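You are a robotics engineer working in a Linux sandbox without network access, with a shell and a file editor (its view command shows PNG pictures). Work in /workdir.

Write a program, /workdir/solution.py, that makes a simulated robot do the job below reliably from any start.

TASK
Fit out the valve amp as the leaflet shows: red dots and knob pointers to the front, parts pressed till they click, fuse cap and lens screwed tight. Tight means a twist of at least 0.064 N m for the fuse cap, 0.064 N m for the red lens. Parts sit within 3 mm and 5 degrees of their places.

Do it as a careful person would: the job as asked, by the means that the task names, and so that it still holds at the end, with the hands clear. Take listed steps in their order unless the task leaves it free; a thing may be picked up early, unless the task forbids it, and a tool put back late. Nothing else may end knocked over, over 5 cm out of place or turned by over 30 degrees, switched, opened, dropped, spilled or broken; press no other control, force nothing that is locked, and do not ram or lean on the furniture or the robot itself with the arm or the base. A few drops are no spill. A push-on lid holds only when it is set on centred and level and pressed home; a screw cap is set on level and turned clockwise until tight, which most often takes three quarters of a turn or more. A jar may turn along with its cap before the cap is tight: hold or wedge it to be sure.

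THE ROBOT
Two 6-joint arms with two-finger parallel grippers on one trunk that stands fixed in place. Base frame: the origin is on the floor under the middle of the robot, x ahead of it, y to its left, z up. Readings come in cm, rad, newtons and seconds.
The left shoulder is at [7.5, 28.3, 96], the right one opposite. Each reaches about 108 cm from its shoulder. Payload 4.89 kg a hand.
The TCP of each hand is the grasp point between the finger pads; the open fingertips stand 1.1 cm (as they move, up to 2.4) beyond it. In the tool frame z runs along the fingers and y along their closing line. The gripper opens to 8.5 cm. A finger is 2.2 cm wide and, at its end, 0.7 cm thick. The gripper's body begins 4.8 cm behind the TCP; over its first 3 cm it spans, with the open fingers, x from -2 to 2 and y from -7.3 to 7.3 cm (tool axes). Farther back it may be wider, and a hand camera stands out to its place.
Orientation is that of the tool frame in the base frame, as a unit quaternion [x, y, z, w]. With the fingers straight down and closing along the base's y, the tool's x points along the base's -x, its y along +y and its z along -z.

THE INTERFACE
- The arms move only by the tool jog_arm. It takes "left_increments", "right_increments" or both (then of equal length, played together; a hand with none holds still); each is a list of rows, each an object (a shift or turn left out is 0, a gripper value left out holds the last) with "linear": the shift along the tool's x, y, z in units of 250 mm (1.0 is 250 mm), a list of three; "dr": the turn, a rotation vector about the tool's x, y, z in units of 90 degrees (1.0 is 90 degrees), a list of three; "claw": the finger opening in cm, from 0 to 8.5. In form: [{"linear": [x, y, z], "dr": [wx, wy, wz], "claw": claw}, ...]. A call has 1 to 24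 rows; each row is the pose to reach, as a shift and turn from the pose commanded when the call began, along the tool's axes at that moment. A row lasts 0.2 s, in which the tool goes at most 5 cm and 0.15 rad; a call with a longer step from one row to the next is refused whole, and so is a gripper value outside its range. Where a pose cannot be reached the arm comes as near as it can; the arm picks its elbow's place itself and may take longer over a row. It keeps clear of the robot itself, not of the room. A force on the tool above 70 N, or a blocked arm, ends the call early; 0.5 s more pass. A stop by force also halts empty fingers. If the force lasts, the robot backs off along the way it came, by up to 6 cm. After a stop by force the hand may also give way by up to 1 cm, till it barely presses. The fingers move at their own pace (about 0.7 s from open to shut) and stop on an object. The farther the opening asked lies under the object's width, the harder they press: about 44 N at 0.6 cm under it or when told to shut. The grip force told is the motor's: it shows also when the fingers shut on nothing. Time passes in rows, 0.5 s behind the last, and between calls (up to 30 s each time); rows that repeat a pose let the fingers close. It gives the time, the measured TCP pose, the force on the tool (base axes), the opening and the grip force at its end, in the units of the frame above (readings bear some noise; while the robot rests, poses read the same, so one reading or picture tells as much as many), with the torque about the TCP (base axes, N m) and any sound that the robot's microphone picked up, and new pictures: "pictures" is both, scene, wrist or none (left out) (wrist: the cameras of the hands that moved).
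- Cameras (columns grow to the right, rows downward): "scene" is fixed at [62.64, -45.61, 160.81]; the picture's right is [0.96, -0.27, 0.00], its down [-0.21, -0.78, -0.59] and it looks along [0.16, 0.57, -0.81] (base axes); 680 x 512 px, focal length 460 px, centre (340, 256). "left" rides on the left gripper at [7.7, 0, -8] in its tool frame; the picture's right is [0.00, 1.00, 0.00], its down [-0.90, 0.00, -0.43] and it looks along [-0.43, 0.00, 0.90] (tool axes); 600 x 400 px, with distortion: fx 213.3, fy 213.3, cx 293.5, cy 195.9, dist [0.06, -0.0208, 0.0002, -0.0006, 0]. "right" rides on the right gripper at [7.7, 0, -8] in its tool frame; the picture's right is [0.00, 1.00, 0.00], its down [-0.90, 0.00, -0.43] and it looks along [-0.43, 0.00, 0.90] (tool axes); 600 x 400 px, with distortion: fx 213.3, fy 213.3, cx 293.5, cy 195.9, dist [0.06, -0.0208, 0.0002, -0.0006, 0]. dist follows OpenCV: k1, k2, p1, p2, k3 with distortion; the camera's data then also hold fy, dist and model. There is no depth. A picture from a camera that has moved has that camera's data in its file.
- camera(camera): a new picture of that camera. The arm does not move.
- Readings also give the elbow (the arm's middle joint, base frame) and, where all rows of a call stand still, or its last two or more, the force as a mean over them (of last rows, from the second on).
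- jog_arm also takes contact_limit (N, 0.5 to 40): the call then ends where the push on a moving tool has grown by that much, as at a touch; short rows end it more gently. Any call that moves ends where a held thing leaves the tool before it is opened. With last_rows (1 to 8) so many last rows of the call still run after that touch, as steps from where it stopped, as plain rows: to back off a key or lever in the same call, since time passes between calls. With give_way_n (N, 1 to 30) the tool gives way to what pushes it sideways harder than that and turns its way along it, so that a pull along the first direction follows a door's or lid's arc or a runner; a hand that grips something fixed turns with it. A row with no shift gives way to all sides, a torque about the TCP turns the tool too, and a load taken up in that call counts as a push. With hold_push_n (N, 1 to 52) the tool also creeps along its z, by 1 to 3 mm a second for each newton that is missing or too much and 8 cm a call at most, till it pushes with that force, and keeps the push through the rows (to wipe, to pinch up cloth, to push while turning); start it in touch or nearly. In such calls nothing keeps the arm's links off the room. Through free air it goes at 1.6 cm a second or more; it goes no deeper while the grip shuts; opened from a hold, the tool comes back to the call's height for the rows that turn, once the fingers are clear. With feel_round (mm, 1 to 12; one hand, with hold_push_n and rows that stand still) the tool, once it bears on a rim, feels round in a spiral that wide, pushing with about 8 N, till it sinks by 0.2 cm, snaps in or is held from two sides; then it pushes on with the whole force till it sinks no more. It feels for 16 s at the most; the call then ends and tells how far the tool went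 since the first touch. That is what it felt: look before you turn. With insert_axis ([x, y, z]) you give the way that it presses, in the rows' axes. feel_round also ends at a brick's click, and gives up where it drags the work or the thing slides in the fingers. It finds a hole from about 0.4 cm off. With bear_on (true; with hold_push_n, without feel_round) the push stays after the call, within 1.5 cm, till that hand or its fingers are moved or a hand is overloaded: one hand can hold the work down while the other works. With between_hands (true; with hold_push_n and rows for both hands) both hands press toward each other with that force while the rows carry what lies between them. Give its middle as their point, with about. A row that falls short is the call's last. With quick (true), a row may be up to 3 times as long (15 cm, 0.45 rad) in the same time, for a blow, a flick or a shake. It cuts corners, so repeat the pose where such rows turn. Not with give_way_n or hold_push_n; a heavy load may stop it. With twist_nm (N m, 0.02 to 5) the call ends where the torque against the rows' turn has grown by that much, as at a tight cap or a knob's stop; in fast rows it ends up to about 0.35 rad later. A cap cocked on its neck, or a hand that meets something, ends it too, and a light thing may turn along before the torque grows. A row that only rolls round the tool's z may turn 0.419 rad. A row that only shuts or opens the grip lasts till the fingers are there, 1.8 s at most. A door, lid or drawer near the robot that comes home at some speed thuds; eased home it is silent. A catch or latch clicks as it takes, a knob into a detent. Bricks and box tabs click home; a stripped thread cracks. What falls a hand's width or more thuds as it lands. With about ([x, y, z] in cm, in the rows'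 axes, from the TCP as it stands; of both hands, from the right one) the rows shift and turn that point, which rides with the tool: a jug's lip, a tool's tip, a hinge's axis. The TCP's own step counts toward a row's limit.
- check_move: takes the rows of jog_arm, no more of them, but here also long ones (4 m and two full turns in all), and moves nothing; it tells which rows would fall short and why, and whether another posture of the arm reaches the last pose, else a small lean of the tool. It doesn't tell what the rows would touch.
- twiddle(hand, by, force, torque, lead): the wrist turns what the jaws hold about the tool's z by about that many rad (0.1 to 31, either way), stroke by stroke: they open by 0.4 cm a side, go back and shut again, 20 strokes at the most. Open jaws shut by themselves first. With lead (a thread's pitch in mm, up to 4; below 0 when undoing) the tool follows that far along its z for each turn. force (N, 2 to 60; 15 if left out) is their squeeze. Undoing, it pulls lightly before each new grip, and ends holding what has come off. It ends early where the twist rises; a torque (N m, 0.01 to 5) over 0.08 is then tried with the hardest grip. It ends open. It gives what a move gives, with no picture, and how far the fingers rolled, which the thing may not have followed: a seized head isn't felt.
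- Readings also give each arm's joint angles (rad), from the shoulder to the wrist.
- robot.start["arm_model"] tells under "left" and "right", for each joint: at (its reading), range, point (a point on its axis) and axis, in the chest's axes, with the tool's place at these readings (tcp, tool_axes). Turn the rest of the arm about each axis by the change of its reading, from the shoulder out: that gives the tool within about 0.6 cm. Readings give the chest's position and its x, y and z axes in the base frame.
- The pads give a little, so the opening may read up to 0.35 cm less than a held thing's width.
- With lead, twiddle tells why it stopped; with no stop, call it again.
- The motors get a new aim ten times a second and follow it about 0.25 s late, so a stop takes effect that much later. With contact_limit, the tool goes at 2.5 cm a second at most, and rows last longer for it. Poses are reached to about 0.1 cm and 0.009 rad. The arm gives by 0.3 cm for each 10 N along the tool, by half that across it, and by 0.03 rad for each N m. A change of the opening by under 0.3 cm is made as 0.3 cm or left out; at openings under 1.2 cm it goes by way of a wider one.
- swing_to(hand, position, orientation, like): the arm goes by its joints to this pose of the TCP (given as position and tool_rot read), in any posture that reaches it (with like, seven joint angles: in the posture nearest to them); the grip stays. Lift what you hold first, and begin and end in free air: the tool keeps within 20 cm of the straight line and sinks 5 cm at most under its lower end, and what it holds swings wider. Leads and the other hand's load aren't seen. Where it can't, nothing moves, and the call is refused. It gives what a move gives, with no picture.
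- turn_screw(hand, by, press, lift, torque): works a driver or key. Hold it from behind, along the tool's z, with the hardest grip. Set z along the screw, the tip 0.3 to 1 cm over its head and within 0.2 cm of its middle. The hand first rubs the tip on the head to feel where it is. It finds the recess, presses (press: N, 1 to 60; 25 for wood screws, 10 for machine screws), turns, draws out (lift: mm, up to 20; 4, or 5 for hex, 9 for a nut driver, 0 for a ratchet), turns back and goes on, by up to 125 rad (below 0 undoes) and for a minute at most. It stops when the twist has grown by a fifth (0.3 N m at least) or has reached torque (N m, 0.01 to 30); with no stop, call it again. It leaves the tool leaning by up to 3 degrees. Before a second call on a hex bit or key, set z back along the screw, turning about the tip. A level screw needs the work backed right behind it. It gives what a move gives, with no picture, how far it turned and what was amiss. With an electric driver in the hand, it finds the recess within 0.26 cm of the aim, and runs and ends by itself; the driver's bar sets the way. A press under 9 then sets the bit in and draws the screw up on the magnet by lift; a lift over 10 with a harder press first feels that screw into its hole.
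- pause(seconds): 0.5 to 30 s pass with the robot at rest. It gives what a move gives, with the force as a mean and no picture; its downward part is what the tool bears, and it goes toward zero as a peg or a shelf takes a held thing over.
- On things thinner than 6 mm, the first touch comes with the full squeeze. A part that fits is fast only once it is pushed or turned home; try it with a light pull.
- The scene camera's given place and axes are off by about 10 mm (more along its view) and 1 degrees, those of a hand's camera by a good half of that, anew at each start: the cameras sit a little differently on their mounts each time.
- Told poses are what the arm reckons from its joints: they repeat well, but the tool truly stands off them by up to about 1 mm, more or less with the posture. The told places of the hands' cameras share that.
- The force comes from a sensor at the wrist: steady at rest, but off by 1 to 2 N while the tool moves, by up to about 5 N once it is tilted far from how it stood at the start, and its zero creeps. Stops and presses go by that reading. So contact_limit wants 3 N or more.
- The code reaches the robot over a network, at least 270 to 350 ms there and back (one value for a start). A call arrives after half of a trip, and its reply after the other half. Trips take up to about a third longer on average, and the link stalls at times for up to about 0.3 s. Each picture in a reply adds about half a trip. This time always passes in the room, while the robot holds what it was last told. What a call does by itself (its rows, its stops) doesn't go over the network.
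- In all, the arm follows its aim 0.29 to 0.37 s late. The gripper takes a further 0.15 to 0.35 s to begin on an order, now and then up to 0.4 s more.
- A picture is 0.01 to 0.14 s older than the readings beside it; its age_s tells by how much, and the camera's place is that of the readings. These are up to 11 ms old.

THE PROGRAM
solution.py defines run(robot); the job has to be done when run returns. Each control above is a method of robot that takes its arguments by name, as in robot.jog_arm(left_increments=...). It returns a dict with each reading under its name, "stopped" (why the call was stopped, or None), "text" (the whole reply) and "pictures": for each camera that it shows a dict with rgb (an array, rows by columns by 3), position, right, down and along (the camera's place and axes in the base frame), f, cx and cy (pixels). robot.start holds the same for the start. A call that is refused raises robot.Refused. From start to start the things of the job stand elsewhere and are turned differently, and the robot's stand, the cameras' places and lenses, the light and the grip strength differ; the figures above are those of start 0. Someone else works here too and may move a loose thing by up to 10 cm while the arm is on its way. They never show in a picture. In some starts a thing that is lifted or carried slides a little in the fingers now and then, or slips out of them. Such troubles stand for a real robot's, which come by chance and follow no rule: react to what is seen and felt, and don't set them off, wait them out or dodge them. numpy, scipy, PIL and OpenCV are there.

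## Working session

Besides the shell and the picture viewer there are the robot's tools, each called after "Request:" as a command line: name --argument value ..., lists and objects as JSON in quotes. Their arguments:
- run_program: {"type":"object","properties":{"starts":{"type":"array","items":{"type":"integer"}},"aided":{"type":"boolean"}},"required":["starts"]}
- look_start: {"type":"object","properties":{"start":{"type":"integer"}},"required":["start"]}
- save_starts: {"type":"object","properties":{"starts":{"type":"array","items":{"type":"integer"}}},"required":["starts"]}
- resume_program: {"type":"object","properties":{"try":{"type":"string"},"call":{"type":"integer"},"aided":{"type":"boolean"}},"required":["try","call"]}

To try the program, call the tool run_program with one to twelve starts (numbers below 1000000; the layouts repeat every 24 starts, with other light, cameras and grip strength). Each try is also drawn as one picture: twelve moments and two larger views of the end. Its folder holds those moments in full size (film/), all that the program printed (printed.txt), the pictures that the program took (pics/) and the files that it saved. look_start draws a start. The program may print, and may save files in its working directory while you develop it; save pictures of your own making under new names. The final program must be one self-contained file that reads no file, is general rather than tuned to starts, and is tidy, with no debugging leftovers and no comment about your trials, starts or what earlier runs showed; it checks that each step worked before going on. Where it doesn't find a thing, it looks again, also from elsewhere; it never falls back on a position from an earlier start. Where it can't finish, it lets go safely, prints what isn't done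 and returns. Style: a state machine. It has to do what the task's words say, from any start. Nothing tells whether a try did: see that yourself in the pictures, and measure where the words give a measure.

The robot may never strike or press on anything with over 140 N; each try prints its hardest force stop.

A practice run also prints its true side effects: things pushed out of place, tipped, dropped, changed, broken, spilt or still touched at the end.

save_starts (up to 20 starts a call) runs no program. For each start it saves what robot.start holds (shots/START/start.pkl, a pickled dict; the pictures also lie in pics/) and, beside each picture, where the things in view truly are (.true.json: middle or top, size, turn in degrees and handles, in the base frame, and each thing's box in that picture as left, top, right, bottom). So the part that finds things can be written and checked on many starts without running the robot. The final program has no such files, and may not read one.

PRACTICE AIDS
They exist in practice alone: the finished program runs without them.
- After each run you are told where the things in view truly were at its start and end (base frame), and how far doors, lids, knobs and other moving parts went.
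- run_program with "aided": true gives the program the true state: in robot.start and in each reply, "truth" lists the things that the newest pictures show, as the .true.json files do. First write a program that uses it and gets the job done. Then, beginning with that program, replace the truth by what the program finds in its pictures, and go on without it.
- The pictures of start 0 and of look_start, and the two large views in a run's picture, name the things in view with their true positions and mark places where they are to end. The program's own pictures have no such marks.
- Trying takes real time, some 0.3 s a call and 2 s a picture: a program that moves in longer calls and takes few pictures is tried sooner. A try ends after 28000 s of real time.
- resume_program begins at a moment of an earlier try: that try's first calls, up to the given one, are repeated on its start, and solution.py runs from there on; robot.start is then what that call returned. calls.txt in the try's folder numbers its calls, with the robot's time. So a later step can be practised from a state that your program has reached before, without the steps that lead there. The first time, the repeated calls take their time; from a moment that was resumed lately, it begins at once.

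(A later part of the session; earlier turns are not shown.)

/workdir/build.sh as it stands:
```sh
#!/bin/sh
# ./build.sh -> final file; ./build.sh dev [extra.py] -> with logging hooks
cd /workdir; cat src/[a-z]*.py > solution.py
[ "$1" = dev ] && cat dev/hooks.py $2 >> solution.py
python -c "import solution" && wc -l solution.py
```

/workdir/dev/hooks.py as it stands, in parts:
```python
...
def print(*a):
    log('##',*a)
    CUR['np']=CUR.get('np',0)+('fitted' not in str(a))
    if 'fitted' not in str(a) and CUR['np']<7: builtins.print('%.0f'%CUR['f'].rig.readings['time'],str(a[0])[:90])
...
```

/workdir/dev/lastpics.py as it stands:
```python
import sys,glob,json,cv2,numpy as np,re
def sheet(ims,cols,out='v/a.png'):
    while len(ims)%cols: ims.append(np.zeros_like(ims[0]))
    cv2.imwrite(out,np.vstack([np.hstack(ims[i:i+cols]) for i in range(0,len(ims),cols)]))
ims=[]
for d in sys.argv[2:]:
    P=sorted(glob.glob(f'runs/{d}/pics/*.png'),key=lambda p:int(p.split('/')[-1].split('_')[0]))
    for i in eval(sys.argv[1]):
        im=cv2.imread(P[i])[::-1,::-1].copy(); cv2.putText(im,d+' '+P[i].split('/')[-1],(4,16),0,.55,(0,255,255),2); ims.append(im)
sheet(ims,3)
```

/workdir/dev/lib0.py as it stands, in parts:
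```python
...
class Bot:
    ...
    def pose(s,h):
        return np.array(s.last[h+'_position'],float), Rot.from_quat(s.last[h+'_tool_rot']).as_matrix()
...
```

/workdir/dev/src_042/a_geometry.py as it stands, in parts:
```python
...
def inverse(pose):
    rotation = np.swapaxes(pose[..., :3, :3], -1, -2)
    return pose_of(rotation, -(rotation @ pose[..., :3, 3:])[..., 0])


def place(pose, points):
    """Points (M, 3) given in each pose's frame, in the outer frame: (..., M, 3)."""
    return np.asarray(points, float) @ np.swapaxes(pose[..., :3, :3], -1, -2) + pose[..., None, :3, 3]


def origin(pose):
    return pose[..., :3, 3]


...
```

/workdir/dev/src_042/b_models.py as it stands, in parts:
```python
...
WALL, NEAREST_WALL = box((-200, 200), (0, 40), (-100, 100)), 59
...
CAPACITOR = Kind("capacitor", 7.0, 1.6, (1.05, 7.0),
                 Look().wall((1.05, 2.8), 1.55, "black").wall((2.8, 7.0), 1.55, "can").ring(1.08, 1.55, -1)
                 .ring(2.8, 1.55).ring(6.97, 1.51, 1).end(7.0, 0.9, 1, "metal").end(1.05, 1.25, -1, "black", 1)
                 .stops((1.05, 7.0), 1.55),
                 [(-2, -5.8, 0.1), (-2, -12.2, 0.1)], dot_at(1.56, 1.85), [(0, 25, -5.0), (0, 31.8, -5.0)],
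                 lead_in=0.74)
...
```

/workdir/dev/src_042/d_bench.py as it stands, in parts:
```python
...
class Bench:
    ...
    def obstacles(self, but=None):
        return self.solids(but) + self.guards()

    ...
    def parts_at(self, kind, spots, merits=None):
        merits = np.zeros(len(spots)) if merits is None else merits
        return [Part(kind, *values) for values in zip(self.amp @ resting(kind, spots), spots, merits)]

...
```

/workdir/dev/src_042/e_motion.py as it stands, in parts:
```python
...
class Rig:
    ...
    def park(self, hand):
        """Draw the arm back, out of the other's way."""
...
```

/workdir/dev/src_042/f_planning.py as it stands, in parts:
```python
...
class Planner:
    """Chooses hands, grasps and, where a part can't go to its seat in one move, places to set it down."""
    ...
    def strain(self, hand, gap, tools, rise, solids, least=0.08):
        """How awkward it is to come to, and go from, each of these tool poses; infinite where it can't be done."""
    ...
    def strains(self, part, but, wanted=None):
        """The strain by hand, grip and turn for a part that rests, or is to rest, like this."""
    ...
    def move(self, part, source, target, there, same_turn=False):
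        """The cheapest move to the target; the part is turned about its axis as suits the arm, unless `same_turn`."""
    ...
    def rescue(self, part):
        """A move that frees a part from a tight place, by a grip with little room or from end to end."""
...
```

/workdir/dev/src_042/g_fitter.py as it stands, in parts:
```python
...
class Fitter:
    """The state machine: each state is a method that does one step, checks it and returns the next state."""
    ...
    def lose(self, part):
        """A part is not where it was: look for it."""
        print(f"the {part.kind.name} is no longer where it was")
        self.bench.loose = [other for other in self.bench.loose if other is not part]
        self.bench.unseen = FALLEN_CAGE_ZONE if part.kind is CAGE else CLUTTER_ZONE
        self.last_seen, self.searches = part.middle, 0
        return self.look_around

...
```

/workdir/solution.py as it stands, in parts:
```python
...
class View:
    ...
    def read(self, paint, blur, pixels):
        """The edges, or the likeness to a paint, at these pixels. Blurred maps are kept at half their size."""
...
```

Request:
run_program --starts '[209,212,213,214,215,216,218,219]' --aided false

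```text
start 209: the program ran to its end; ended at 2129 s after 1056 calls; force stops 0; side effects: none; picture: runs/042_start209/film.png
truly, at the start (base frame, cm): mains fuse middle [78.0, -7.5, 76.1], turned -90.0 degrees; black power valve middle [93.5, 48.5, 79.2], turned -65.0 degrees; black power valve middle [93.5, 42.0, 79.2], turned -120.0 degrees; brown rectifier valve middle [93.5, 35.5, 79.2], turned -75.0 degrees; can capacitor middle [82.4, 46.3, 76.1], turned 1.0 degrees; can capacitor middle [79.2, 59.1, 75.6], turned 28.0 degrees; small valve middle [78.5, 48.0, 77.5], turned -70.0 degrees; valve shield middle [100.7, -12.5, 75.4], turned -91.0 degrees; small valve middle [78.5, 42.0, 77.5], turned -115.0 degrees; valve shield middle [102.5, -20.4, 75.4], turned 89.0 degrees; small valve middle [78.5, 36.0, 77.5], turned -60.0 degrees; valve shield middle [95.3, -17.3, 77.4], turned -90.0 degrees; cream knob middle [89.3, -6.5, 75.3], turned -60.0 degrees; cream knob middle [89.3, -11.9, 75.3], turned -130.0 degrees; cream knob middle [89.3, -17.3, 75.3], turned -105.0 degrees; cream knob middle [83.8, -6.5, 75.3], turned -40.0 degrees
truly, at the end (base frame, cm): mains fuse middle [78.9, 0.5, 81.3], turned -46.0 degrees; black power valve middle [92.4, 19.3, 84.3], turned -89.0 degrees; black power valve middle [92.4, 25.1, 84.3], turned -91.0 degrees; brown rectifier valve middle [92.3, 13.5, 84.3], turned -90.0 degrees; can capacitor middle [84.5, 1.3, 83.3], turned -89.0 degrees; can capacitor middle [84.5, 7.7, 83.4], turned -88.0 degrees; small valve middle [84.6, 25.7, 82.6], turned -90.0 degrees; valve shield middle [84.5, 14.5, 82.8], turned 161.0 degrees; small valve middle [84.6, 20.1, 82.6], turned -90.0 degrees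; valve shield middle [84.6, 20.1, 82.8], turned -165.0 degrees; small valve middle [84.5, 14.5, 82.6], turned -89.0 degrees; valve shield middle [84.6, 25.7, 82.8], turned -60.0 degrees; cream knob middle [78.9, 11.0, 80.8], turned -90.0 degrees; cream knob middle [78.9, 16.0, 80.8], turned -91.0 degrees; cream knob middle [79.0, 26.0, 80.8], turned -92.0 degrees; cream knob middle [79.0, 21.0, 80.8], turned -89.0 degrees
power valve fitted
power valve fitted
rectifier fitted
cage fitted
capacitor fitted
capacitor fitted
small valve fitted
small valve fitted
small valve fitted
shield fitted
shield fitted
shield fitted
knob fitted
knob fitted
knob fitted
knob fitted
fuse fitted
fuse cap fitted
lens fitted

start 212: the program ran to its end; ended at 2221 s after 1061 calls; force stops 0; side effects: none; picture: runs/042_start212/film.png
truly, at the start (base frame, cm): mains fuse middle [68.0, -12.5, 76.1], turned -90.0 degrees; black power valve middle [83.5, 43.5, 79.2], turned -65.0 degrees; black power valve middle [83.5, 37.0, 79.2], turned -120.0 degrees; brown rectifier valve middle [83.5, 30.5, 79.2], turned -75.0 degrees; can capacitor middle [61.7, 33.2, 75.6], turned 78.0 degrees; can capacitor middle [73.4, 53.7, 75.6], turned 33.0 degrees; small valve middle [68.5, 43.0, 77.5], turned -70.0 degrees; valve shield middle [94.5, -15.2, 75.4], turned 52.0 degrees; small valve middle [68.5, 37.0, 77.5], turned -115.0 degrees; valve shield middle [68.4, -16.1, 75.9], turned 172.0 degrees; small valve middle [68.5, 31.0, 77.5], turned -60.0 degrees; valve shield middle [93.6, -24.7, 75.4], turned -35.0 degrees; cream knob middle [80.7, -11.9, 75.3], turned 56.0 degrees; cream knob middle [79.3, -16.9, 75.3], turned -130.0 degrees; cream knob middle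 [79.3, -22.3, 75.3], turned -105.0 degrees; cream knob middle [73.8, -11.5, 75.3], turned -40.0 degrees
truly, at the end (base frame, cm): black power valve middle [82.3, 20.1, 84.3], turned -89.0 degrees; black power valve middle [82.3, 14.3, 84.3], turned -90.0 degrees; brown rectifier valve middle [82.3, 8.5, 84.3], turned -89.0 degrees; can capacitor middle [74.5, -3.7, 83.3], turned -89.0 degrees; can capacitor middle [74.5, 2.7, 83.3], turned -90.0 degrees; small valve middle [74.5, 9.5, 82.6], turned -89.0 degrees; valve shield middle [74.5, 15.1, 82.8], turned 167.0 degrees; small valve middle [74.5, 20.7, 82.6], turned -90.0 degrees; valve shield middle [74.5, 9.5, 82.8], turned -164.0 degrees; small valve middle [74.5, 15.1, 82.6], turned -89.0 degrees; valve shield middle [74.5, 20.7, 82.8], turned -167.0 degrees; cream knob middle [68.9, 6.0, 80.8], turned -90.0 degrees; cream knob middle [68.9, 21.0, 80.8], turned -88.0 degrees; cream knob middle [68.9, 16.0, 80.8], turned -91.0 degrees; cream knob middle [68.9, 11.0, 80.8], turned -90.0 degrees; fuse cap middle [68.9, -4.5, 82.2], turned 75.0 degrees
power valve fitted
power valve fitted
rectifier fitted
cage fitted
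capacitor fitted
capacitor fitted
small valve fitted
small valve fitted
small valve fitted
shield fitted
shield fitted
shield fitted
knob fitted
knob fitted
knob fitted
knob fitted
fuse fitted
fuse cap fitted
lens fitted

start 213: the program ran to its end; ended at 2151 s after 1057 calls; force stops 0; side effects: none; picture: runs/042_start213/film.png
truly, at the start (base frame, cm): mains fuse middle [73.0, -2.5, 76.1], turned -90.0 degrees; black power valve middle [88.5, 53.5, 79.2], turned -65.0 degrees; black power valve middle [88.5, 47.0, 79.2], turned -120.0 degrees; brown rectifier valve middle [88.5, 40.5, 79.2], turned -75.0 degrees; can capacitor middle [81.0, 57.0, 78.1], turned 141.0 degrees; can capacitor middle [80.9, 63.5, 75.6], turned -36.0 degrees; small valve middle [73.5, 53.0, 77.5], turned -70.0 degrees; valve shield middle [98.2, -15.1, 75.4], turned 54.0 degrees; small valve middle [73.5, 47.0, 77.5], turned -115.0 degrees; valve shield middle [95.9, -2.5, 75.4], turned -90.0 degrees; small valve middle [73.5, 41.0, 77.5], turned -60.0 degrees; valve shield middle [90.3, -12.3, 77.4], turned -90.0 degrees; cream knob middle [84.3, -1.5, 75.3], turned -60.0 degrees; cream knob middle [84.3, -6.9, 75.3], turned -130.0 degrees; cream knob middle [84.3, -12.3, 75.3], turned -105.0 degrees; cream knob middle [78.8, -1.5, 75.3], turned -40.0 degrees
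truly, at the end (base frame, cm): mains fuse middle [73.9, 5.4, 81.3], turned -45.0 degrees; black power valve middle [87.4, 24.2, 84.3], turned -90.0 degrees; black power valve middle [87.4, 30.0, 84.3], turned -91.0 degrees; brown rectifier valve middle [87.4, 18.4, 84.3], turned -90.0 degrees; can capacitor middle [79.6, 12.6, 83.3], turned -89.0 degrees; can capacitor middle [79.6, 6.2, 83.3], turned -87.0 degrees; valve shield middle [79.6, 25.0, 82.8], turned -165.0 degrees; valve shield middle [79.6, 19.4, 82.8], turned -180.0 degrees; valve shield middle [79.6, 30.6, 82.8], turned -60.0 degrees; cream knob middle [74.0, 15.9, 80.8], turned -90.0 degrees; cream knob middle [74.0, 20.9, 80.8], turned -89.0 degrees; cream knob middle [74.0, 30.9, 80.8], turned -90.0 degrees; cream knob middle [74.0, 25.9, 80.8], turned -90.0 degrees; fuse cap middle [74.0, 5.4, 82.2], turned 30.0 degrees; red lens middle [74.0, 10.8, 80.8], turned -178.0 degrees; valve guard middle [87.4, 24.2, 84.7], turned -90.0 degrees
power valve fitted
power valve fitted
rectifier fitted
cage fitted
capacitor fitted
capacitor fitted
small valve fitted
small valve fitted
small valve fitted
shield fitted
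shield fitted
shield fitted
knob fitted
knob fitted
knob fitted
knob fitted
fuse fitted
fuse cap fitted
lens fitted

start 214: the program ran to its end; ended at 2541 s after 1244 calls; force stops 0; side effects: none; picture: runs/042_start214/film.png
truly, at the start (base frame, cm): mains fuse middle [68.0, -12.5, 76.1], turned -90.0 degrees; black power valve middle [83.5, 43.5, 79.2], turned -65.0 degrees; black power valve middle [83.5, 37.0, 79.2], turned -120.0 degrees; brown rectifier valve middle [83.5, 30.5, 79.2], turned -75.0 degrees; can capacitor middle [69.7, 39.6, 77.0], turned 85.0 degrees; can capacitor middle [70.5, 52.7, 75.6], turned 176.0 degrees; small valve middle [68.5, 43.0, 77.5], turned -70.0 degrees; valve shield middle [68.0, -17.8, 75.9], turned -20.0 degrees; small valve middle [68.5, 37.0, 77.5], turned -115.0 degrees; valve shield middle [92.7, -17.3, 75.4], turned 172.0 degrees; small valve middle [68.5, 31.0, 77.5], turned -60.0 degrees; valve shield middle [84.6, -17.5, 75.9], turned -134.0 degrees; cream knob middle [81.0, -12.5, 75.3], turned -67.0 degrees; cream knob middle [79.3, -16.9, 75.3], turned -130.0 degrees; cream knob middle [79.3, -22.3, 75.3], turned -105.0 degrees; cream knob middle [73.8, -11.5, 75.3], turned -40.0 degrees
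truly, at the end (base frame, cm): mains fuse middle [68.9, -4.6, 81.3], turned -90.0 degrees; black power valve middle [82.3, 20.0, 84.3], turned -90.0 degrees; black power valve middle [82.3, 14.2, 84.3], turned -90.0 degrees; brown rectifier valve middle [82.3, 8.4, 84.3], turned -90.0 degrees; can capacitor middle [74.5, 2.6, 83.3], turned -89.0 degrees; can capacitor middle [74.5, -3.8, 83.3], turned -89.0 degrees; small valve middle [74.5, 20.6, 82.6], turned -91.0 degrees; valve shield middle [74.5, 20.6, 82.8], turned -178.0 degrees; small valve middle [74.5, 9.4, 82.6], turned -90.0 degrees; small valve middle [74.5, 15.0, 82.6], turned -90.0 degrees; fuse cap middle [68.9, -4.6, 82.2], turned 169.0 degrees; red lens middle [68.9, 0.8, 80.8], turned 180.0 degrees; valve guard middle [82.3, 14.2, 84.7], turned -90.0 degrees; orange polishing cloth middle [76.8, -62.3, 75.9], its own corners [[74.4, -50.9, 74.1], [75.7, -59.6, 74.1], [85.7, -68.8, 74.1], [70.7, -63.5, 74.1]], 29% lying open
power valve fitted
power valve fitted
rectifier fitted
carry: the left arm did not get through: stopped in row 6 (left hand): the held thing left the tool; the commanded pose is now the measured one
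the cage is no longer where it was
cage fitted
capacitor fitted
capacitor fitted
small valve fitted
small valve fitted
small valve fitted
shield fitted
shield fitted
shield fitted
knob fitted
knob fitted
knob fitted
knob fitted
fuse fitted
fuse cap fitted
lens fitted

start 215: the program ran to its end; ended at 2320 s after 1107 calls; force stops 0; side effects: none; picture: runs/042_start215/film.png
truly, at the start (base frame, cm): mains fuse middle [73.0, -7.5, 76.1], turned -90.0 degrees; black power valve middle [88.5, 48.5, 79.2], turned -65.0 degrees; black power valve middle [88.5, 42.0, 79.2], turned -120.0 degrees; brown rectifier valve middle [88.5, 35.5, 79.2], turned -75.0 degrees; can capacitor middle [92.8, 54.9, 75.6], turned 2.0 degrees; can capacitor middle [67.3, 40.5, 75.6], turned -92.0 degrees; small valve middle [73.5, 48.0, 77.5], turned -70.0 degrees; valve shield middle [89.4, -10.4, 75.9], turned 126.0 degrees; small valve middle [73.5, 42.0, 77.5], turned -115.0 degrees; valve shield middle [95.8, -6.9, 75.4], turned 83.0 degrees; small valve middle [73.5, 36.0, 77.5], turned -60.0 degrees; valve shield middle [98.1, -20.1, 75.4], turned -1.0 degrees; cream knob middle [84.3, -6.5, 75.3], turned -60.0 degrees; cream knob middle [84.3, -11.9, 75.3], turned -130.0 degrees; cream knob middle [84.3, -17.3, 75.3], turned -105.0 degrees; cream knob middle [78.8, -6.5, 75.3], turned -40.0 degrees
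truly, at the end (base frame, cm): black power valve middle [87.3, 19.3, 84.3], turned -90.0 degrees; black power valve middle [87.4, 25.1, 84.3], turned -89.0 degrees; brown rectifier valve middle [87.3, 13.5, 84.3], turned -90.0 degrees; can capacitor middle [79.5, 1.3, 83.3], turned -91.0 degrees; can capacitor middle [79.5, 7.7, 83.3], turned -91.0 degrees; valve shield middle [79.6, 25.7, 82.8], turned 162.0 degrees; valve shield middle [79.5, 14.5, 82.8], turned -160.0 degrees; valve shield middle [79.5, 20.1, 82.8], turned 105.0 degrees; cream knob middle [73.9, 11.0, 80.8], turned -91.0 degrees; cream knob middle [73.9, 21.0, 80.8], turned -91.0 degrees; cream knob middle [74.0, 26.0, 80.8], turned -91.0 degrees; cream knob middle [73.9, 16.0, 80.8], turned -90.0 degrees; fuse cap middle [73.9, 0.5, 82.2], turned 30.0 degrees; red lens middle [73.9, 5.9, 80.8], turned 53.0 degrees; valve guard middle [87.3, 19.3, 84.7], turned -90.0 degrees; orange polishing cloth middle [81.8, -57.3, 75.9], its own corners [[79.4, -45.9, 74.1], [80.7, -54.6, 74.1], [90.7, -63.8, 74.1], [75.7, -58.5, 74.1]], 29% lying open
the power valve has slid in the fingers
power valve fitted
power valve fitted
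rectifier fitted
cage fitted
capacitor fitted
pick: the capacitor does not show at its place
the capacitor is no longer where it was
capacitor fitted
small valve fitted
small valve fitted
small valve fitted
shield fitted
shield fitted
shield fitted
knob fitted
knob fitted
knob fitted
knob fitted
fuse fitted
fuse cap fitted
lens fitted

start 216: the program ran to its end; ended at 2416 s after 1178 calls; force stops 0; side effects: none; picture: runs/042_start216/film.png
truly, at the start (base frame, cm): mains fuse middle [73.0, -12.5, 76.1], turned -90.0 degrees; black power valve middle [88.5, 43.5, 79.2], turned -65.0 degrees; black power valve middle [88.5, 37.0, 79.2], turned -120.0 degrees; brown rectifier valve middle [88.5, 30.5, 79.2], turned -75.0 degrees; can capacitor middle [80.3, 53.3, 75.6], turned 176.0 degrees; can capacitor middle [74.7, 53.2, 75.6], turned 179.0 degrees; small valve middle [73.5, 43.0, 77.5], turned -70.0 degrees; valve shield middle [70.9, -16.1, 77.4], turned 87.0 degrees; small valve middle [73.5, 37.0, 77.5], turned -115.0 degrees; valve shield middle [98.8, -16.1, 75.4], turned 30.0 degrees; small valve middle [73.5, 31.0, 77.5], turned -60.0 degrees; valve shield middle [87.9, -10.7, 75.9], turned 165.0 degrees; cream knob middle [84.3, -11.5, 75.3], turned -60.0 degrees; cream knob middle [84.3, -16.9, 75.3], turned -130.0 degrees; cream knob middle [84.3, -22.3, 75.3], turned -105.0 degrees; cream knob middle [78.8, -11.5, 75.3], turned -40.0 degrees
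truly, at the end (base frame, cm): black power valve middle [87.4, 20.1, 84.3], turned -90.0 degrees; black power valve middle [87.3, 14.3, 84.3], turned -89.0 degrees; brown rectifier valve middle [87.3, 8.5, 84.3], turned -90.0 degrees; can capacitor middle [79.5, 2.7, 83.3], turned -89.0 degrees; can capacitor middle [79.5, -3.7, 83.3], turned -90.0 degrees; small valve middle [79.5, 9.5, 82.6], turned -90.0 degrees; valve shield middle [79.6, 20.7, 82.8], turned -91.0 degrees; valve shield middle [79.5, 15.1, 82.8], turned 165.0 degrees; valve shield middle [79.5, 9.5, 82.8], turned 15.0 degrees; cream knob middle [73.9, 6.0, 80.8], turned -91.0 degrees; cream knob middle [73.9, 11.0, 80.8], turned -91.0 degrees; cream knob middle [74.0, 21.0, 80.8], turned -92.0 degrees; cream knob middle [73.9, 16.0, 80.8], turned -89.0 degrees; fuse cap middle [73.9, -4.5, 82.2], turned 60.0 degrees; red lens middle [73.9, 0.9, 80.8], turned 46.0 degrees; valve guard middle [87.3, 14.3, 84.7], turned -90.0 degrees
power valve fitted
power valve fitted
rectifier fitted
cage fitted
capacitor fitted
pick: missed the capacitor
the capacitor is no longer where it was
capacitor fitted
small valve fitted
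small valve fitted
small valve fitted
shield fitted
shield fitted
shield fitted
knob fitted
knob fitted
knob fitted
knob fitted
fuse fitted
fuse cap fitted
lens fitted

start 218: the program ran to its end; ended at 2255 s after 1100 calls; force stops 0; side effects: none; picture: runs/042_start218/film.png
truly, at the start (base frame, cm): mains fuse middle [68.0, -12.5, 76.1], turned -90.0 degrees; black power valve middle [83.5, 43.5, 79.2], turned -65.0 degrees; black power valve middle [83.5, 37.0, 79.2], turned -120.0 degrees; brown rectifier valve middle [83.5, 30.5, 79.2], turned -75.0 degrees; can capacitor middle [87.9, 53.5, 75.6], turned -60.0 degrees; can capacitor middle [79.2, 52.1, 75.6], turned 155.0 degrees; small valve middle [68.5, 43.0, 77.5], turned -70.0 degrees; valve shield middle [84.2, -19.2, 75.9], turned 82.0 degrees; small valve middle [68.5, 37.0, 77.5], turned -115.0 degrees; valve shield middle [91.5, -14.0, 75.4], turned -76.0 degrees; small valve middle [68.5, 31.0, 77.5], turned -60.0 degrees; valve shield middle [94.0, -25.6, 75.4], turned 60.0 degrees; cream knob middle [79.3, -11.5, 75.3], turned -60.0 degrees; cream knob middle [79.3, -16.9, 75.3], turned -130.0 degrees; cream knob middle [79.3, -22.3, 75.3], turned -105.0 degrees; cream knob middle [73.8, -11.5, 75.3], turned -40.0 degrees
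truly, at the end (base frame, cm): mains fuse middle [68.9, -4.5, 81.3], turned 60.0 degrees; black power valve middle [82.4, 20.1, 84.3], turned -91.0 degrees; black power valve middle [82.4, 14.3, 84.3], turned -91.0 degrees; brown rectifier valve middle [82.4, 8.5, 84.3], turned -92.0 degrees; can capacitor middle [74.5, -3.7, 83.3], turned -90.0 degrees; can capacitor middle [74.5, 2.7, 83.3], turned -91.0 degrees; small valve middle [74.6, 9.5, 82.6], turned -92.0 degrees; valve shield middle [74.6, 20.7, 82.8], turned -179.0 degrees; small valve middle [74.6, 15.1, 82.6], turned -91.0 degrees; valve shield middle [74.6, 9.5, 82.8], turned -165.0 degrees; small valve middle [74.6, 20.7, 82.6], turned -92.0 degrees; valve shield middle [74.6, 15.1, 82.8], turned -177.0 degrees; cream knob middle [69.0, 6.0, 80.8], turned -90.0 degrees; cream knob middle [69.0, 21.0, 80.8], turned -92.0 degrees; cream knob middle [69.0, 16.0, 80.8], turned -90.0 degrees; cream knob middle [69.0, 11.0, 80.8], turned -92.0 degrees
power valve fitted
power valve fitted
rectifier fitted
cage fitted
carry: the left arm did not get through: stopped in row 5 (left hand): the held thing left the tool; the commanded pose is now the measured one
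the capacitor is no longer where it was
capacitor fitted
pick: missed the capacitor
the capacitor is no longer where it was
capacitor fitted
small valve fitted
small valve fitted
small valve fitted
shield fitted
shield fitted
shield fitted
knob fitted
knob fitted
knob fitted
knob fitted
fuse fitted
fuse cap fitted
lens fitted

start 219: the program ran to its end; ended at 2020 s after 1029 calls; force stops 0; side effects: none; picture: runs/042_start219/film.png
truly, at the start (base frame, cm): mains fuse middle [68.0, -17.5, 76.1], turned -90.0 degrees; black power valve middle [83.5, 38.5, 79.2], turned -65.0 degrees; black power valve middle [83.5, 32.0, 79.2], turned -120.0 degrees; brown rectifier valve middle [83.5, 25.5, 79.2], turned -75.0 degrees; can capacitor middle [71.8, 47.5, 75.6], turned -178.0 degrees; can capacitor middle [84.3, 47.8, 75.6], turned 91.0 degrees; small valve middle [68.5, 38.0, 77.5], turned -70.0 degrees; valve shield middle [84.9, -26.8, 75.9], turned 177.0 degrees; small valve middle [68.5, 32.0, 77.5], turned -115.0 degrees; valve shield middle [95.2, -34.9, 75.4], turned 141.0 degrees; small valve middle [68.5, 26.0, 77.5], turned -60.0 degrees; valve shield middle [67.4, -26.6, 75.9], turned 143.0 degrees; cream knob middle [79.3, -16.5, 75.3], turned -60.0 degrees; cream knob middle [79.3, -21.9, 75.3], turned -130.0 degrees; cream knob middle [79.3, -27.3, 75.3], turned -105.0 degrees; cream knob middle [73.8, -16.5, 75.3], turned -40.0 degrees
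truly, at the end (base frame, cm): black power valve middle [82.3, 15.2, 84.3], turned -90.0 degrees; black power valve middle [82.3, 9.4, 84.3], turned -89.0 degrees; brown rectifier valve middle [82.3, 3.6, 84.3], turned -89.0 degrees; can capacitor middle [74.5, -8.6, 83.3], turned -88.0 degrees; can capacitor middle [74.5, -2.2, 83.3], turned -88.0 degrees; small valve middle [74.5, 4.6, 82.6], turned -88.0 degrees; valve shield middle [74.5, 10.2, 82.8], turned -168.0 degrees; small valve middle [74.5, 10.2, 82.6], turned -88.0 degrees; valve shield middle [74.5, 4.6, 82.8], turned 179.0 degrees; small valve middle [74.5, 15.8, 82.6], turned -88.0 degrees; valve shield middle [74.5, 15.8, 82.8], turned 76.0 degrees; cream knob middle [68.9, 1.1, 80.8], turned -89.0 degrees; cream knob middle [68.9, 6.1, 80.8], turned -91.0 degrees; cream knob middle [68.9, 16.1, 80.8], turned -88.0 degrees; cream knob middle [68.9, 11.1, 80.8], turned -90.0 degrees; fuse cap middle [68.9, -9.4, 82.2], turned 31.0 degrees
power valve fitted
power valve fitted
rectifier fitted
cage fitted
capacitor fitted
capacitor fitted
small valve fitted
small valve fitted
small valve fitted
shield fitted
shield fitted
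shield fitted
knob fitted
knob fitted
knob fitted
knob fitted
fuse fitted
fuse cap fitted
lens fitted
```

```bash
cd /workdir && cmp solution.py dev/final_042.py && echo same; python dev/lastpics.py "[-1]" 042_start209 042_start212 042_start213 042_start214 042_start215 042_start216 042_start218 042_start219 041_start210 && python -c "
import cv2
a=cv2.imread('v/a.png'); cv2.imwrite('v/a.png',cv2.resize(a,None,fx=.8,fy=.8,interpolation=cv2.INTER_AREA))"; cat dev/x_drop.py | head -40
```

```text
same
CHANCE={'cage':0,'fuse':.3,'fuse cap':.25,'lens':.25,'power valve':.15,'rectifier':.15,'knob':.15,'small valve':.17,'capacitor':.1,'shield':.1}
def setup(f): CUR['rng']=np.random.default_rng(int(abs(f.start_views[0].told).sum()*1000))
_carry=Fitter.carry
def carry(self):
    rig,h,rng=self.rig,self.hand,CUR['rng']; k=self.held.kind
    if CUR.get('dropped')==len(self.jobs) or rng.uniform()>=CHANCE[k.name]: return _carry(self)
    CUR['dropped']=len(self.jobs); rig.park(OTHER[h]); rig.parked.discard(h)
    path=rig.route(h,self.above_target()); rig.follow(h,path[:int(rng.uniform(4,41))],2.6)
    p=self.held; log('DROP',k.name,place(inverse(self.bench.amp),[p.middle])[0],'tilt%.0f'%angle(axis_of(p.pose,'z'),UP)); builtins.print('DROP',k.name,end='; ')
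    rig.grip(h,self.plan.width+.5); rig.grip(h,max(self.plan.width-.8,0))
    raise Setback('dropped')
Fitter.carry=carry
_give_up=Fitter.give_up
def give_up(self):
    CUR['skips']=CUR.get('skips',0)+1; kind=self.jobs[0][0]; log('SKIP',kind.name); builtins.print('SKIP',kind.name)
    if CUR['skips']>2 or not self.hand or self.rig.held[self.hand]: return _give_up(self)
    b=self.bench; self.jobs.pop(0); p=self.part if self.part in b.loose and not b.missing(kind) else None
    if p: b.loose.remove(p)
    b.fitted.append(Part(kind,inverse(b.amp)@p.pose if p else shift(z=-60))); b.unseen=None
    self.setbacks=self.moves=self.searches=self.planner.boldness=0
    return self.choose
Fitter.give_up=give_up
def print(*a): log('##',*a)
```

View /workdir/v/a.png

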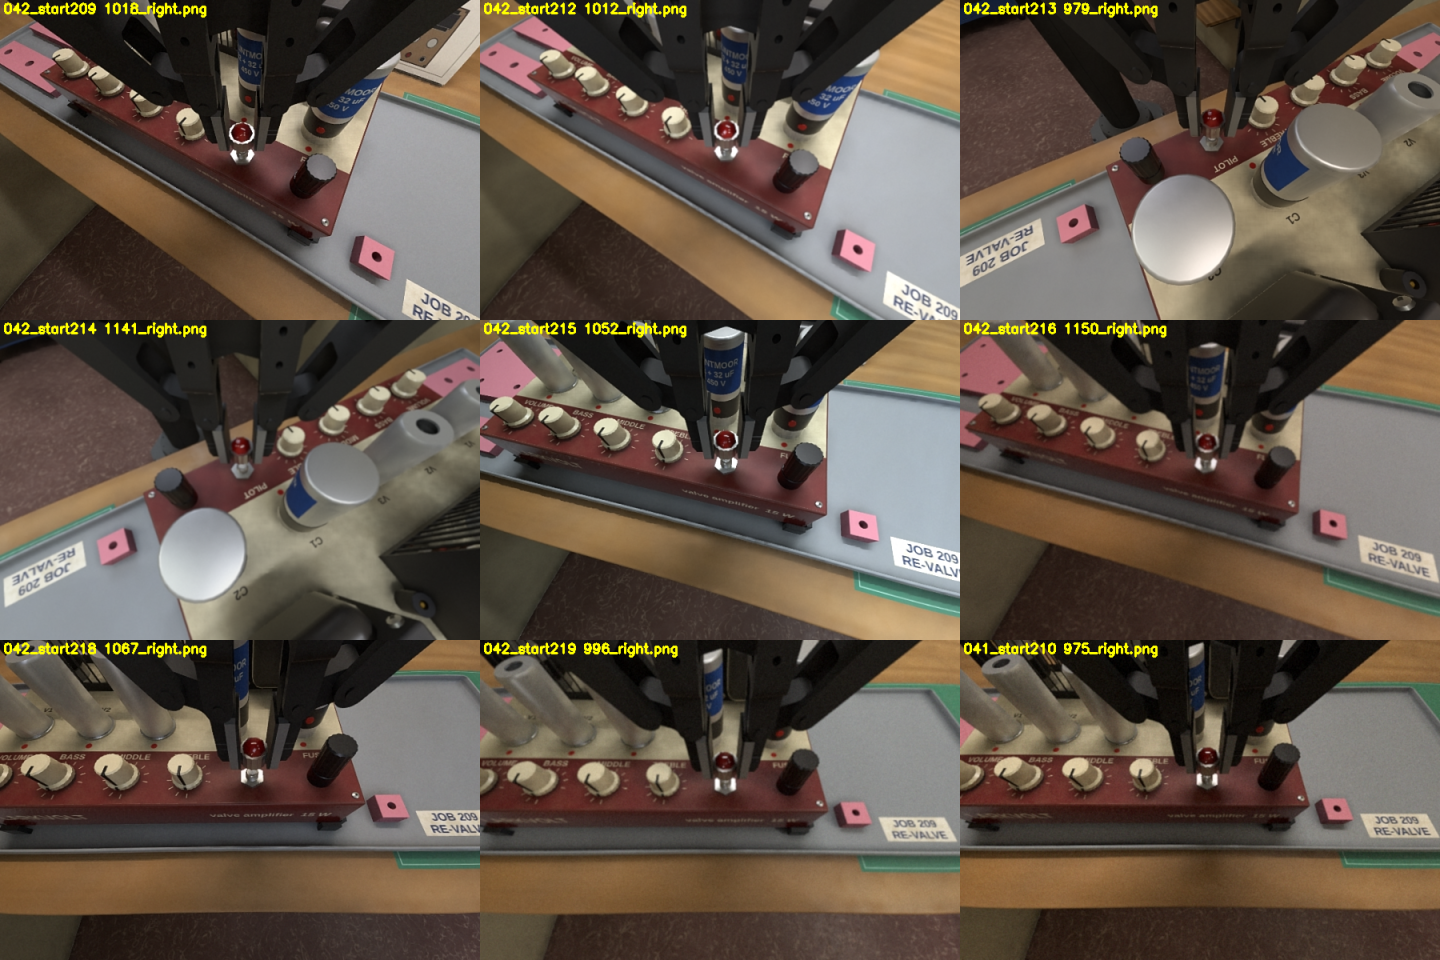

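View /workdir/runs/042_start214/film.png

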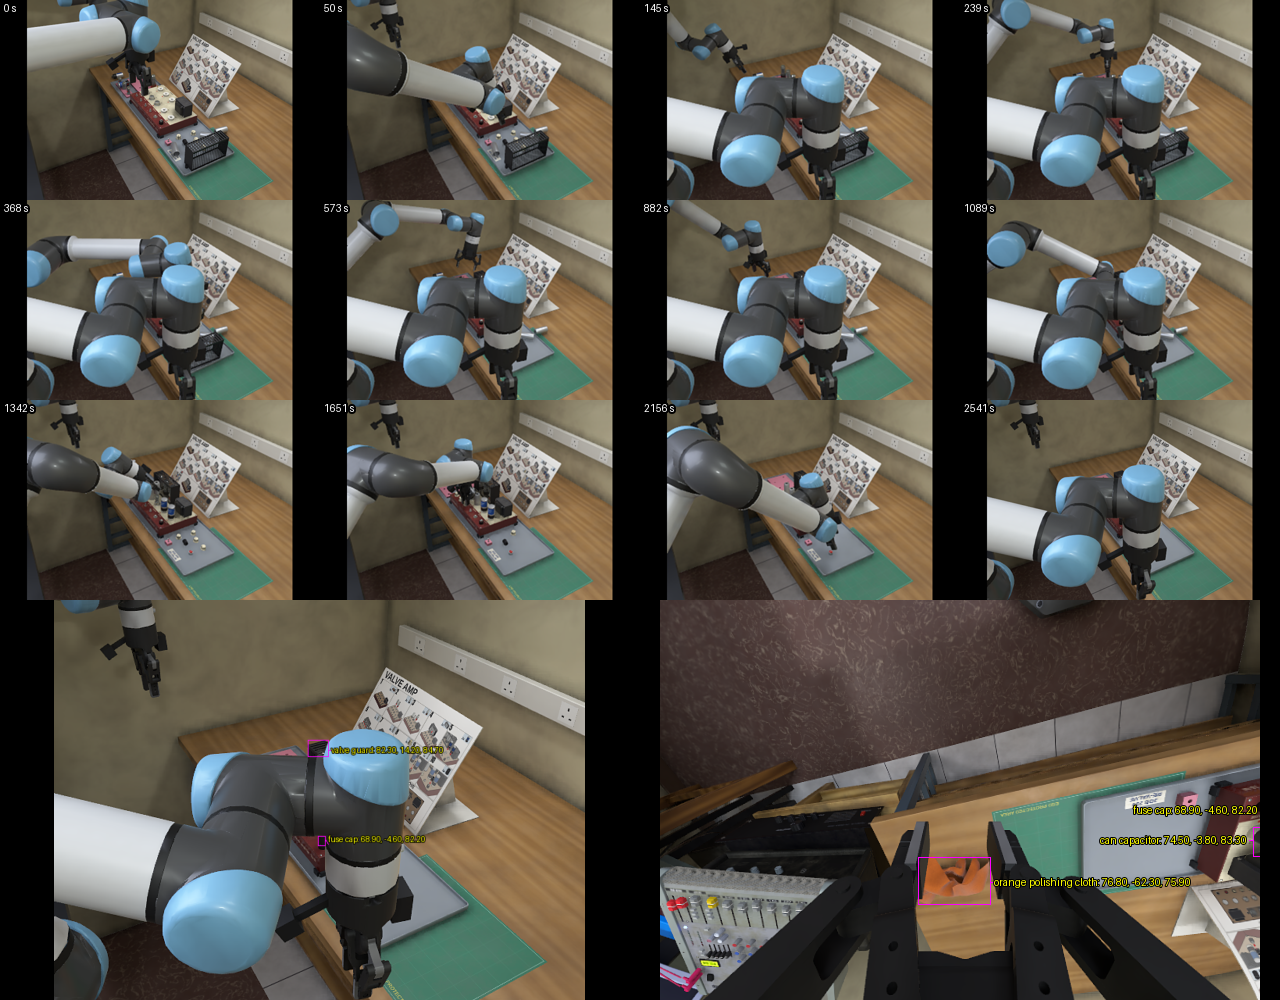

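```bash
cd /workdir && cat > dev/x_wall.py <<'E'


def setup(f):
    """Lay one capacitor near the wall, forget it, and let the program find and fit it."""
    f.jobs=[j for j in f.jobs if j[0] is CAPACITOR][:1]
    st=dict(laid=False)
    ay=lambda b,p:place(inverse(b.amp),[p.middle])[0,1]
    ch=Fitter.choose
    def choose(self):
        if self.rig.readings['time']>620 or self.setbacks>4: return self.give_up if self.jobs else self.finish
        n=self.setbacks; self.setbacks=0; P=[p for p in self.bench.loose if p.kind is CAPACITOR]
        if self.part not in P and P: self.part=max(P,key=lambda p:ay(self.bench,p))
        r=ch(self); self.setbacks=n; return r
    Fitter.choose=choose
    pl=Planner.plan
    def plan(self,part,seat):
        if st['laid']: return pl(self,part,seat)
        b=self.bench; b.left_limit=b.wall; x,y,_=origin(b.amp)
        mk=lambda s:b.parts_at(CAPACITOR,np.array([s+[1,0,0]],float))[0]
        if x<80 and y>6:
            S=[mk([-8,59,h]) for h in (190,10)] if y<12 else [mk([0,61.3,h]) for h in (260,80)]
            return min([self.move(part,self.strains(part,part),s,self.strains(s,part)) for s in S],key=lambda P:P.cost)
        for h in (0,180)*3:
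            s=mk([2,63.8,h]); P=self.rescue(s)
            if np.isfinite(P.cost) and np.isfinite(self.strain(P.hand,P.width+.6,(part.pose@P.grasp)[None],2,b.obstacles(part),-.15)[0]): return replace(P,target=s)
        S=[mk([0,61.5,h]) for h in (190,10)]
        return min([self.move(part,self.strains(part,part),s,self.strains(s,part)) for s in S],key=lambda P:P.cost)
    Planner.plan=plan
    sd=Fitter.set_down
    def set_down(self):
        was=self.part.middle; r=sd(self)
        if st['laid'] or ay(self.bench,self.part)<55: return r
        st['laid']=True; builtins.print('LAID',self.part.spot[:3],self.plan.width)
        self.rig.park(self.hand); self.bench.left_limit=NEAREST_WALL
        r=self.lose(self.part); self.last_seen=was; return r
    Fitter.set_down=set_down
E
./build.sh dev dev/x_wall.py
```

```text
2550 solution.py
```

Request:
run_program --starts '[2,3,5,19]' --aided true

```text
start 2: the program ran to its end; ended at 543 s after 269 calls; force stops 0; side effects: none; picture: runs/043_start2/film.png
truly, at the start (base frame, cm): black power valve middle [83.5, 43.5, 79.2], turned -65.0 degrees; black power valve middle [83.5, 37.0, 79.2], turned -120.0 degrees; brown rectifier valve middle [83.5, 30.5, 79.2], turned -75.0 degrees; can capacitor middle [87.9, 53.5, 75.6], turned -60.0 degrees; can capacitor middle [79.2, 52.1, 75.6], turned 155.0 degrees; small valve middle [68.5, 43.0, 77.5], turned -70.0 degrees; valve shield middle [84.2, -19.2, 75.9], turned 82.0 degrees; small valve middle [68.5, 37.0, 77.5], turned -115.0 degrees; valve shield middle [91.5, -14.0, 75.4], turned -76.0 degrees; small valve middle [68.5, 31.0, 77.5], turned -60.0 degrees; valve shield middle [94.0, -25.6, 75.4], turned 60.0 degrees; cream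 knob middle [79.3, -11.5, 75.3], turned -60.0 degrees; cream knob middle [79.3, -16.9, 75.3], turned -130.0 degrees; cream knob middle [79.3, -22.3, 75.3], turned -105.0 degrees; cream knob middle [73.8, -11.5, 75.3], turned -40.0 degrees; fuse cap middle [73.5, -16.9, 75.6], turned -90.0 degrees
truly, at the end (base frame, cm): mains fuse middle [68.0, -12.5, 76.1], turned -90.0 degrees; black power valve middle [83.5, 43.5, 79.2], turned -65.0 degrees; black power valve middle [83.5, 37.0, 79.2], turned -120.0 degrees; brown rectifier valve middle [83.5, 30.5, 79.2], turned -75.0 degrees; can capacitor middle [74.5, 2.7, 83.3], turned -90.0 degrees; can capacitor middle [79.2, 52.1, 75.6], turned 155.0 degrees; small valve middle [68.5, 43.0, 77.5], turned -70.0 degrees; valve shield middle [84.0, -19.1, 75.9], turned 153.0 degrees; small valve middle [68.5, 37.0, 77.5], turned -115.0 degrees; valve shield middle [91.5, -14.0, 75.4], turned -76.0 degrees; small valve middle [68.5, 31.0, 77.5], turned -60.0 degrees; valve shield middle [94.0, -25.6, 75.4], turned 60.0 degrees; cream knob middle [79.3, -11.5, 75.3], turned -60.0 degrees; cream knob middle [79.3, -16.9, 75.3], turned -130.0 degrees; cream knob middle [79.3, -22.3, 75.3], turned -105.0 degrees; cream knob middle [73.8, -11.5, 75.3], turned -40.0 degrees
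LAID [-8. 59. 10.] 3.2
216 the capacitor is no longer where it was
END notes 1 fitted 1 t 542.8 cpu69 MB 490

start 3: the program ran to its end; ended at 584 s after 278 calls; force stops 0; side effects: none; picture: runs/043_start3/film.png
truly, at the start (base frame, cm): mains fuse middle [68.0, -17.5, 76.1], turned -90.0 degrees; black power valve middle [83.5, 38.5, 79.2], turned -65.0 degrees; black power valve middle [83.5, 32.0, 79.2], turned -120.0 degrees; brown rectifier valve middle [83.5, 25.5, 79.2], turned -75.0 degrees; can capacitor middle [71.8, 47.5, 75.6], turned -178.0 degrees; can capacitor middle [84.3, 47.8, 75.6], turned 91.0 degrees; small valve middle [68.5, 38.0, 77.5], turned -70.0 degrees; valve shield middle [84.9, -26.8, 75.9], turned 177.0 degrees; small valve middle [68.5, 32.0, 77.5], turned -115.0 degrees; valve shield middle [95.2, -34.9, 75.4], turned 141.0 degrees; small valve middle [68.5, 26.0, 77.5], turned -60.0 degrees; valve shield middle [67.4, -26.6, 75.9], turned 143.0 degrees; cream knob middle [79.3, -16.5, 75.3], turned -60.0 degrees; cream knob middle [79.3, -21.9, 75.3], turned -130.0 degrees; cream knob middle [79.3, -27.3, 75.3], turned -105.0 degrees; cream knob middle [73.8, -16.5, 75.3], turned -40.0 degrees
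truly, at the end (base frame, cm): mains fuse middle [68.0, -17.5, 76.1], turned -90.0 degrees; black power valve middle [83.5, 38.5, 79.2], turned -65.0 degrees; black power valve middle [83.5, 32.0, 79.2], turned -120.0 degrees; brown rectifier valve middle [83.5, 25.5, 79.2], turned -75.0 degrees; can capacitor middle [71.8, 47.5, 75.6], turned -178.0 degrees; can capacitor middle [74.5, -2.3, 83.3], turned -90.0 degrees; small valve middle [68.5, 38.0, 77.5], turned -70.0 degrees; valve shield middle [84.9, -26.5, 75.9], turned 97.0 degrees; small valve middle [68.5, 32.0, 77.5], turned -115.0 degrees; valve shield middle [95.2, -34.9, 75.4], turned 141.0 degrees; small valve middle [68.5, 26.0, 77.5], turned -60.0 degrees; valve shield middle [67.1, -26.7, 75.9], turned -159.0 degrees; cream knob middle [79.3, -16.5, 75.3], turned -60.0 degrees; cream knob middle [79.3, -21.9, 75.3], turned -130.0 degrees; cream knob middle [79.3, -27.3, 75.3], turned -105.0 degrees; cream knob middle [73.8, -16.5, 75.3], turned -40.0 degrees
LAID [  0.   61.5 190. ] 3.2
227 the capacitor is no longer where it was
END notes 1 fitted 1 t 583.5 cpu75 MB 489

start 5: the program ran to its end; ended at 515 s after 250 calls; force stops 0; side effects: none; picture: runs/043_start5/film.png
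truly, at the start (base frame, cm): mains fuse middle [68.0, -2.5, 76.1], turned -90.0 degrees; black power valve middle [83.5, 53.5, 79.2], turned -65.0 degrees; black power valve middle [83.5, 47.0, 79.2], turned -120.0 degrees; brown rectifier valve middle [83.5, 40.5, 79.2], turned -75.0 degrees; can capacitor middle [70.3, 62.1, 75.6], turned -8.0 degrees; can capacitor middle [81.8, 63.8, 75.6], turned 167.0 degrees; small valve middle [68.5, 53.0, 77.5], turned -70.0 degrees; valve shield middle [85.3, -1.5, 77.4], turned -90.0 degrees; small valve middle [68.5, 47.0, 77.5], turned -115.0 degrees; valve shield middle [67.3, -11.4, 75.9], turned -156.0 degrees; small valve middle [68.5, 41.0, 77.5], turned -60.0 degrees; valve shield middle [68.9, -6.0, 75.9], turned 4.0 degrees; cream knob middle [79.3, -1.5, 75.3], turned -60.0 degrees; cream knob middle [79.3, -6.9, 75.3], turned -130.0 degrees; cream knob middle [79.3, -12.3, 75.3], turned -105.0 degrees; cream knob middle [73.8, -1.5, 75.3], turned -40.0 degrees
truly, at the end (base frame, cm): mains fuse middle [68.0, -2.5, 76.1], turned -90.0 degrees; black power valve middle [83.5, 53.5, 79.2], turned -65.0 degrees; black power valve middle [83.5, 47.0, 79.2], turned -120.0 degrees; brown rectifier valve middle [83.5, 40.5, 79.2], turned -75.0 degrees; can capacitor middle [70.3, 62.1, 75.6], turned -8.0 degrees; can capacitor middle [74.6, 12.7, 83.3], turned -88.0 degrees; small valve middle [68.5, 53.0, 77.5], turned -70.0 degrees; valve shield middle [85.3, -1.5, 77.4], turned -90.0 degrees; small valve middle [68.5, 47.0, 77.5], turned -115.0 degrees; valve shield middle [67.0, -11.3, 75.9], turned 159.0 degrees; small valve middle [68.5, 41.0, 77.5], turned -60.0 degrees; valve shield middle [68.9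, -6.3, 75.9], turned -89.0 degrees; cream knob middle [79.3, -1.5, 75.3], turned -60.0 degrees; cream knob middle [79.3, -6.9, 75.3], turned -130.0 degrees; cream knob middle [79.3, -12.3, 75.3], turned -105.0 degrees; cream knob middle [73.8, -1.5, 75.3], turned -40.0 degrees
LAID [ 0.  61.3 80. ] 3.2
195 the capacitor is no longer where it was
END notes 1 fitted 1 t 514.5 cpu68 MB 490

start 19: the program ran to its end; ended at 493 s after 241 calls; force stops 0; side effects: none; picture: runs/043_start19/film.png
truly, at the start (base frame, cm): black power valve middle [93.5, 48.5, 79.2], turned -65.0 degrees; black power valve middle [93.5, 42.0, 79.2], turned -120.0 degrees; brown rectifier valve middle [93.5, 35.5, 79.2], turned -75.0 degrees; can capacitor middle [91.8, 56.3, 75.6], turned 166.0 degrees; can capacitor middle [83.7, 57.6, 75.6], turned -94.0 degrees; small valve middle [78.5, 48.0, 77.5], turned -70.0 degrees; valve shield middle [78.5, -14.0, 75.9], turned -104.0 degrees; small valve middle [78.5, 42.0, 77.5], turned -115.0 degrees; valve shield middle [95.3, -11.9, 77.4], turned -90.0 degrees; small valve middle [78.5, 36.0, 77.5], turned -60.0 degrees; valve shield middle [94.0, -16.7, 75.9], turned 131.0 degrees; cream knob middle [89.3, -6.5, 75.3], turned -60.0 degrees; cream knob middle [89.3, -11.9, 75.3], turned -130.0 degrees; cream knob middle [89.3, -17.3, 75.3], turned -105.0 degrees; cream knob middle [83.8, -6.5, 75.3], turned -40.0 degrees; fuse cap middle [83.5, -11.9, 75.6], turned -90.0 degrees
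truly, at the end (base frame, cm): mains fuse middle [78.0, -7.5, 76.1], turned -90.0 degrees; black power valve middle [93.5, 48.5, 79.2], turned -65.0 degrees; black power valve middle [93.5, 42.0, 79.2], turned -120.0 degrees; brown rectifier valve middle [93.5, 35.5, 79.2], turned -75.0 degrees; can capacitor middle [91.8, 56.3, 75.6], turned 166.0 degrees; can capacitor middle [84.5, 7.7, 83.3], turned -89.0 degrees; small valve middle [78.5, 48.0, 77.5], turned -70.0 degrees; valve shield middle [78.2, -14.1, 75.9], turned -166.0 degrees; small valve middle [78.5, 42.0, 77.5], turned -115.0 degrees; valve shield middle [95.3, -11.9, 77.4], turned -90.0 degrees; small valve middle [78.5, 36.0, 77.5], turned -60.0 degrees; valve shield middle [93.7, -16.8, 75.9], turned -170.0 degrees; cream knob middle [89.3, -6.5, 75.3], turned -60.0 degrees; cream knob middle [89.3, -11.9, 75.3], turned -130.0 degrees; cream knob middle [89.3, -17.3, 75.3], turned -105.0 degrees; cream knob middle [83.8, -6.5, 75.3], turned -40.0 degrees
170 pick: the capacitor does not show at its place
184 the capacitor is no longer where it was
LAID [  2.   63.8 180. ] 7.0
254 the capacitor is no longer where it was
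END notes 3 fitted 1 t 492.4 cpu68 MB 421
```

```bash
cd /workdir && ./build.sh && cmp solution.py dev/final_042.py && echo "final restored" && grep -c -E "pickle|truth|open\(" solution.py; python - <<'E'
import ast,re,collections
s=open('solution.py').read(); t=ast.parse(s)
names=[n.name for n in ast.walk(t) if isinstance(n,(ast.FunctionDef,ast.ClassDef))]+[x.id for n in t.body if isinstance(n,ast.Assign) for g in n.targets for x in ast.walk(g) if isinstance(x,ast.Name)]+[a.asname or a.name for n in t.body if isinstance(n,(ast.Import,ast.ImportFrom)) for a in n.names]
c=collections.Counter(re.findall(r'\w+',s)); print('unused:',[n for n in names if c[n]<2])
E
```

```text
2448 solution.py
final restored
0
unused: []
```

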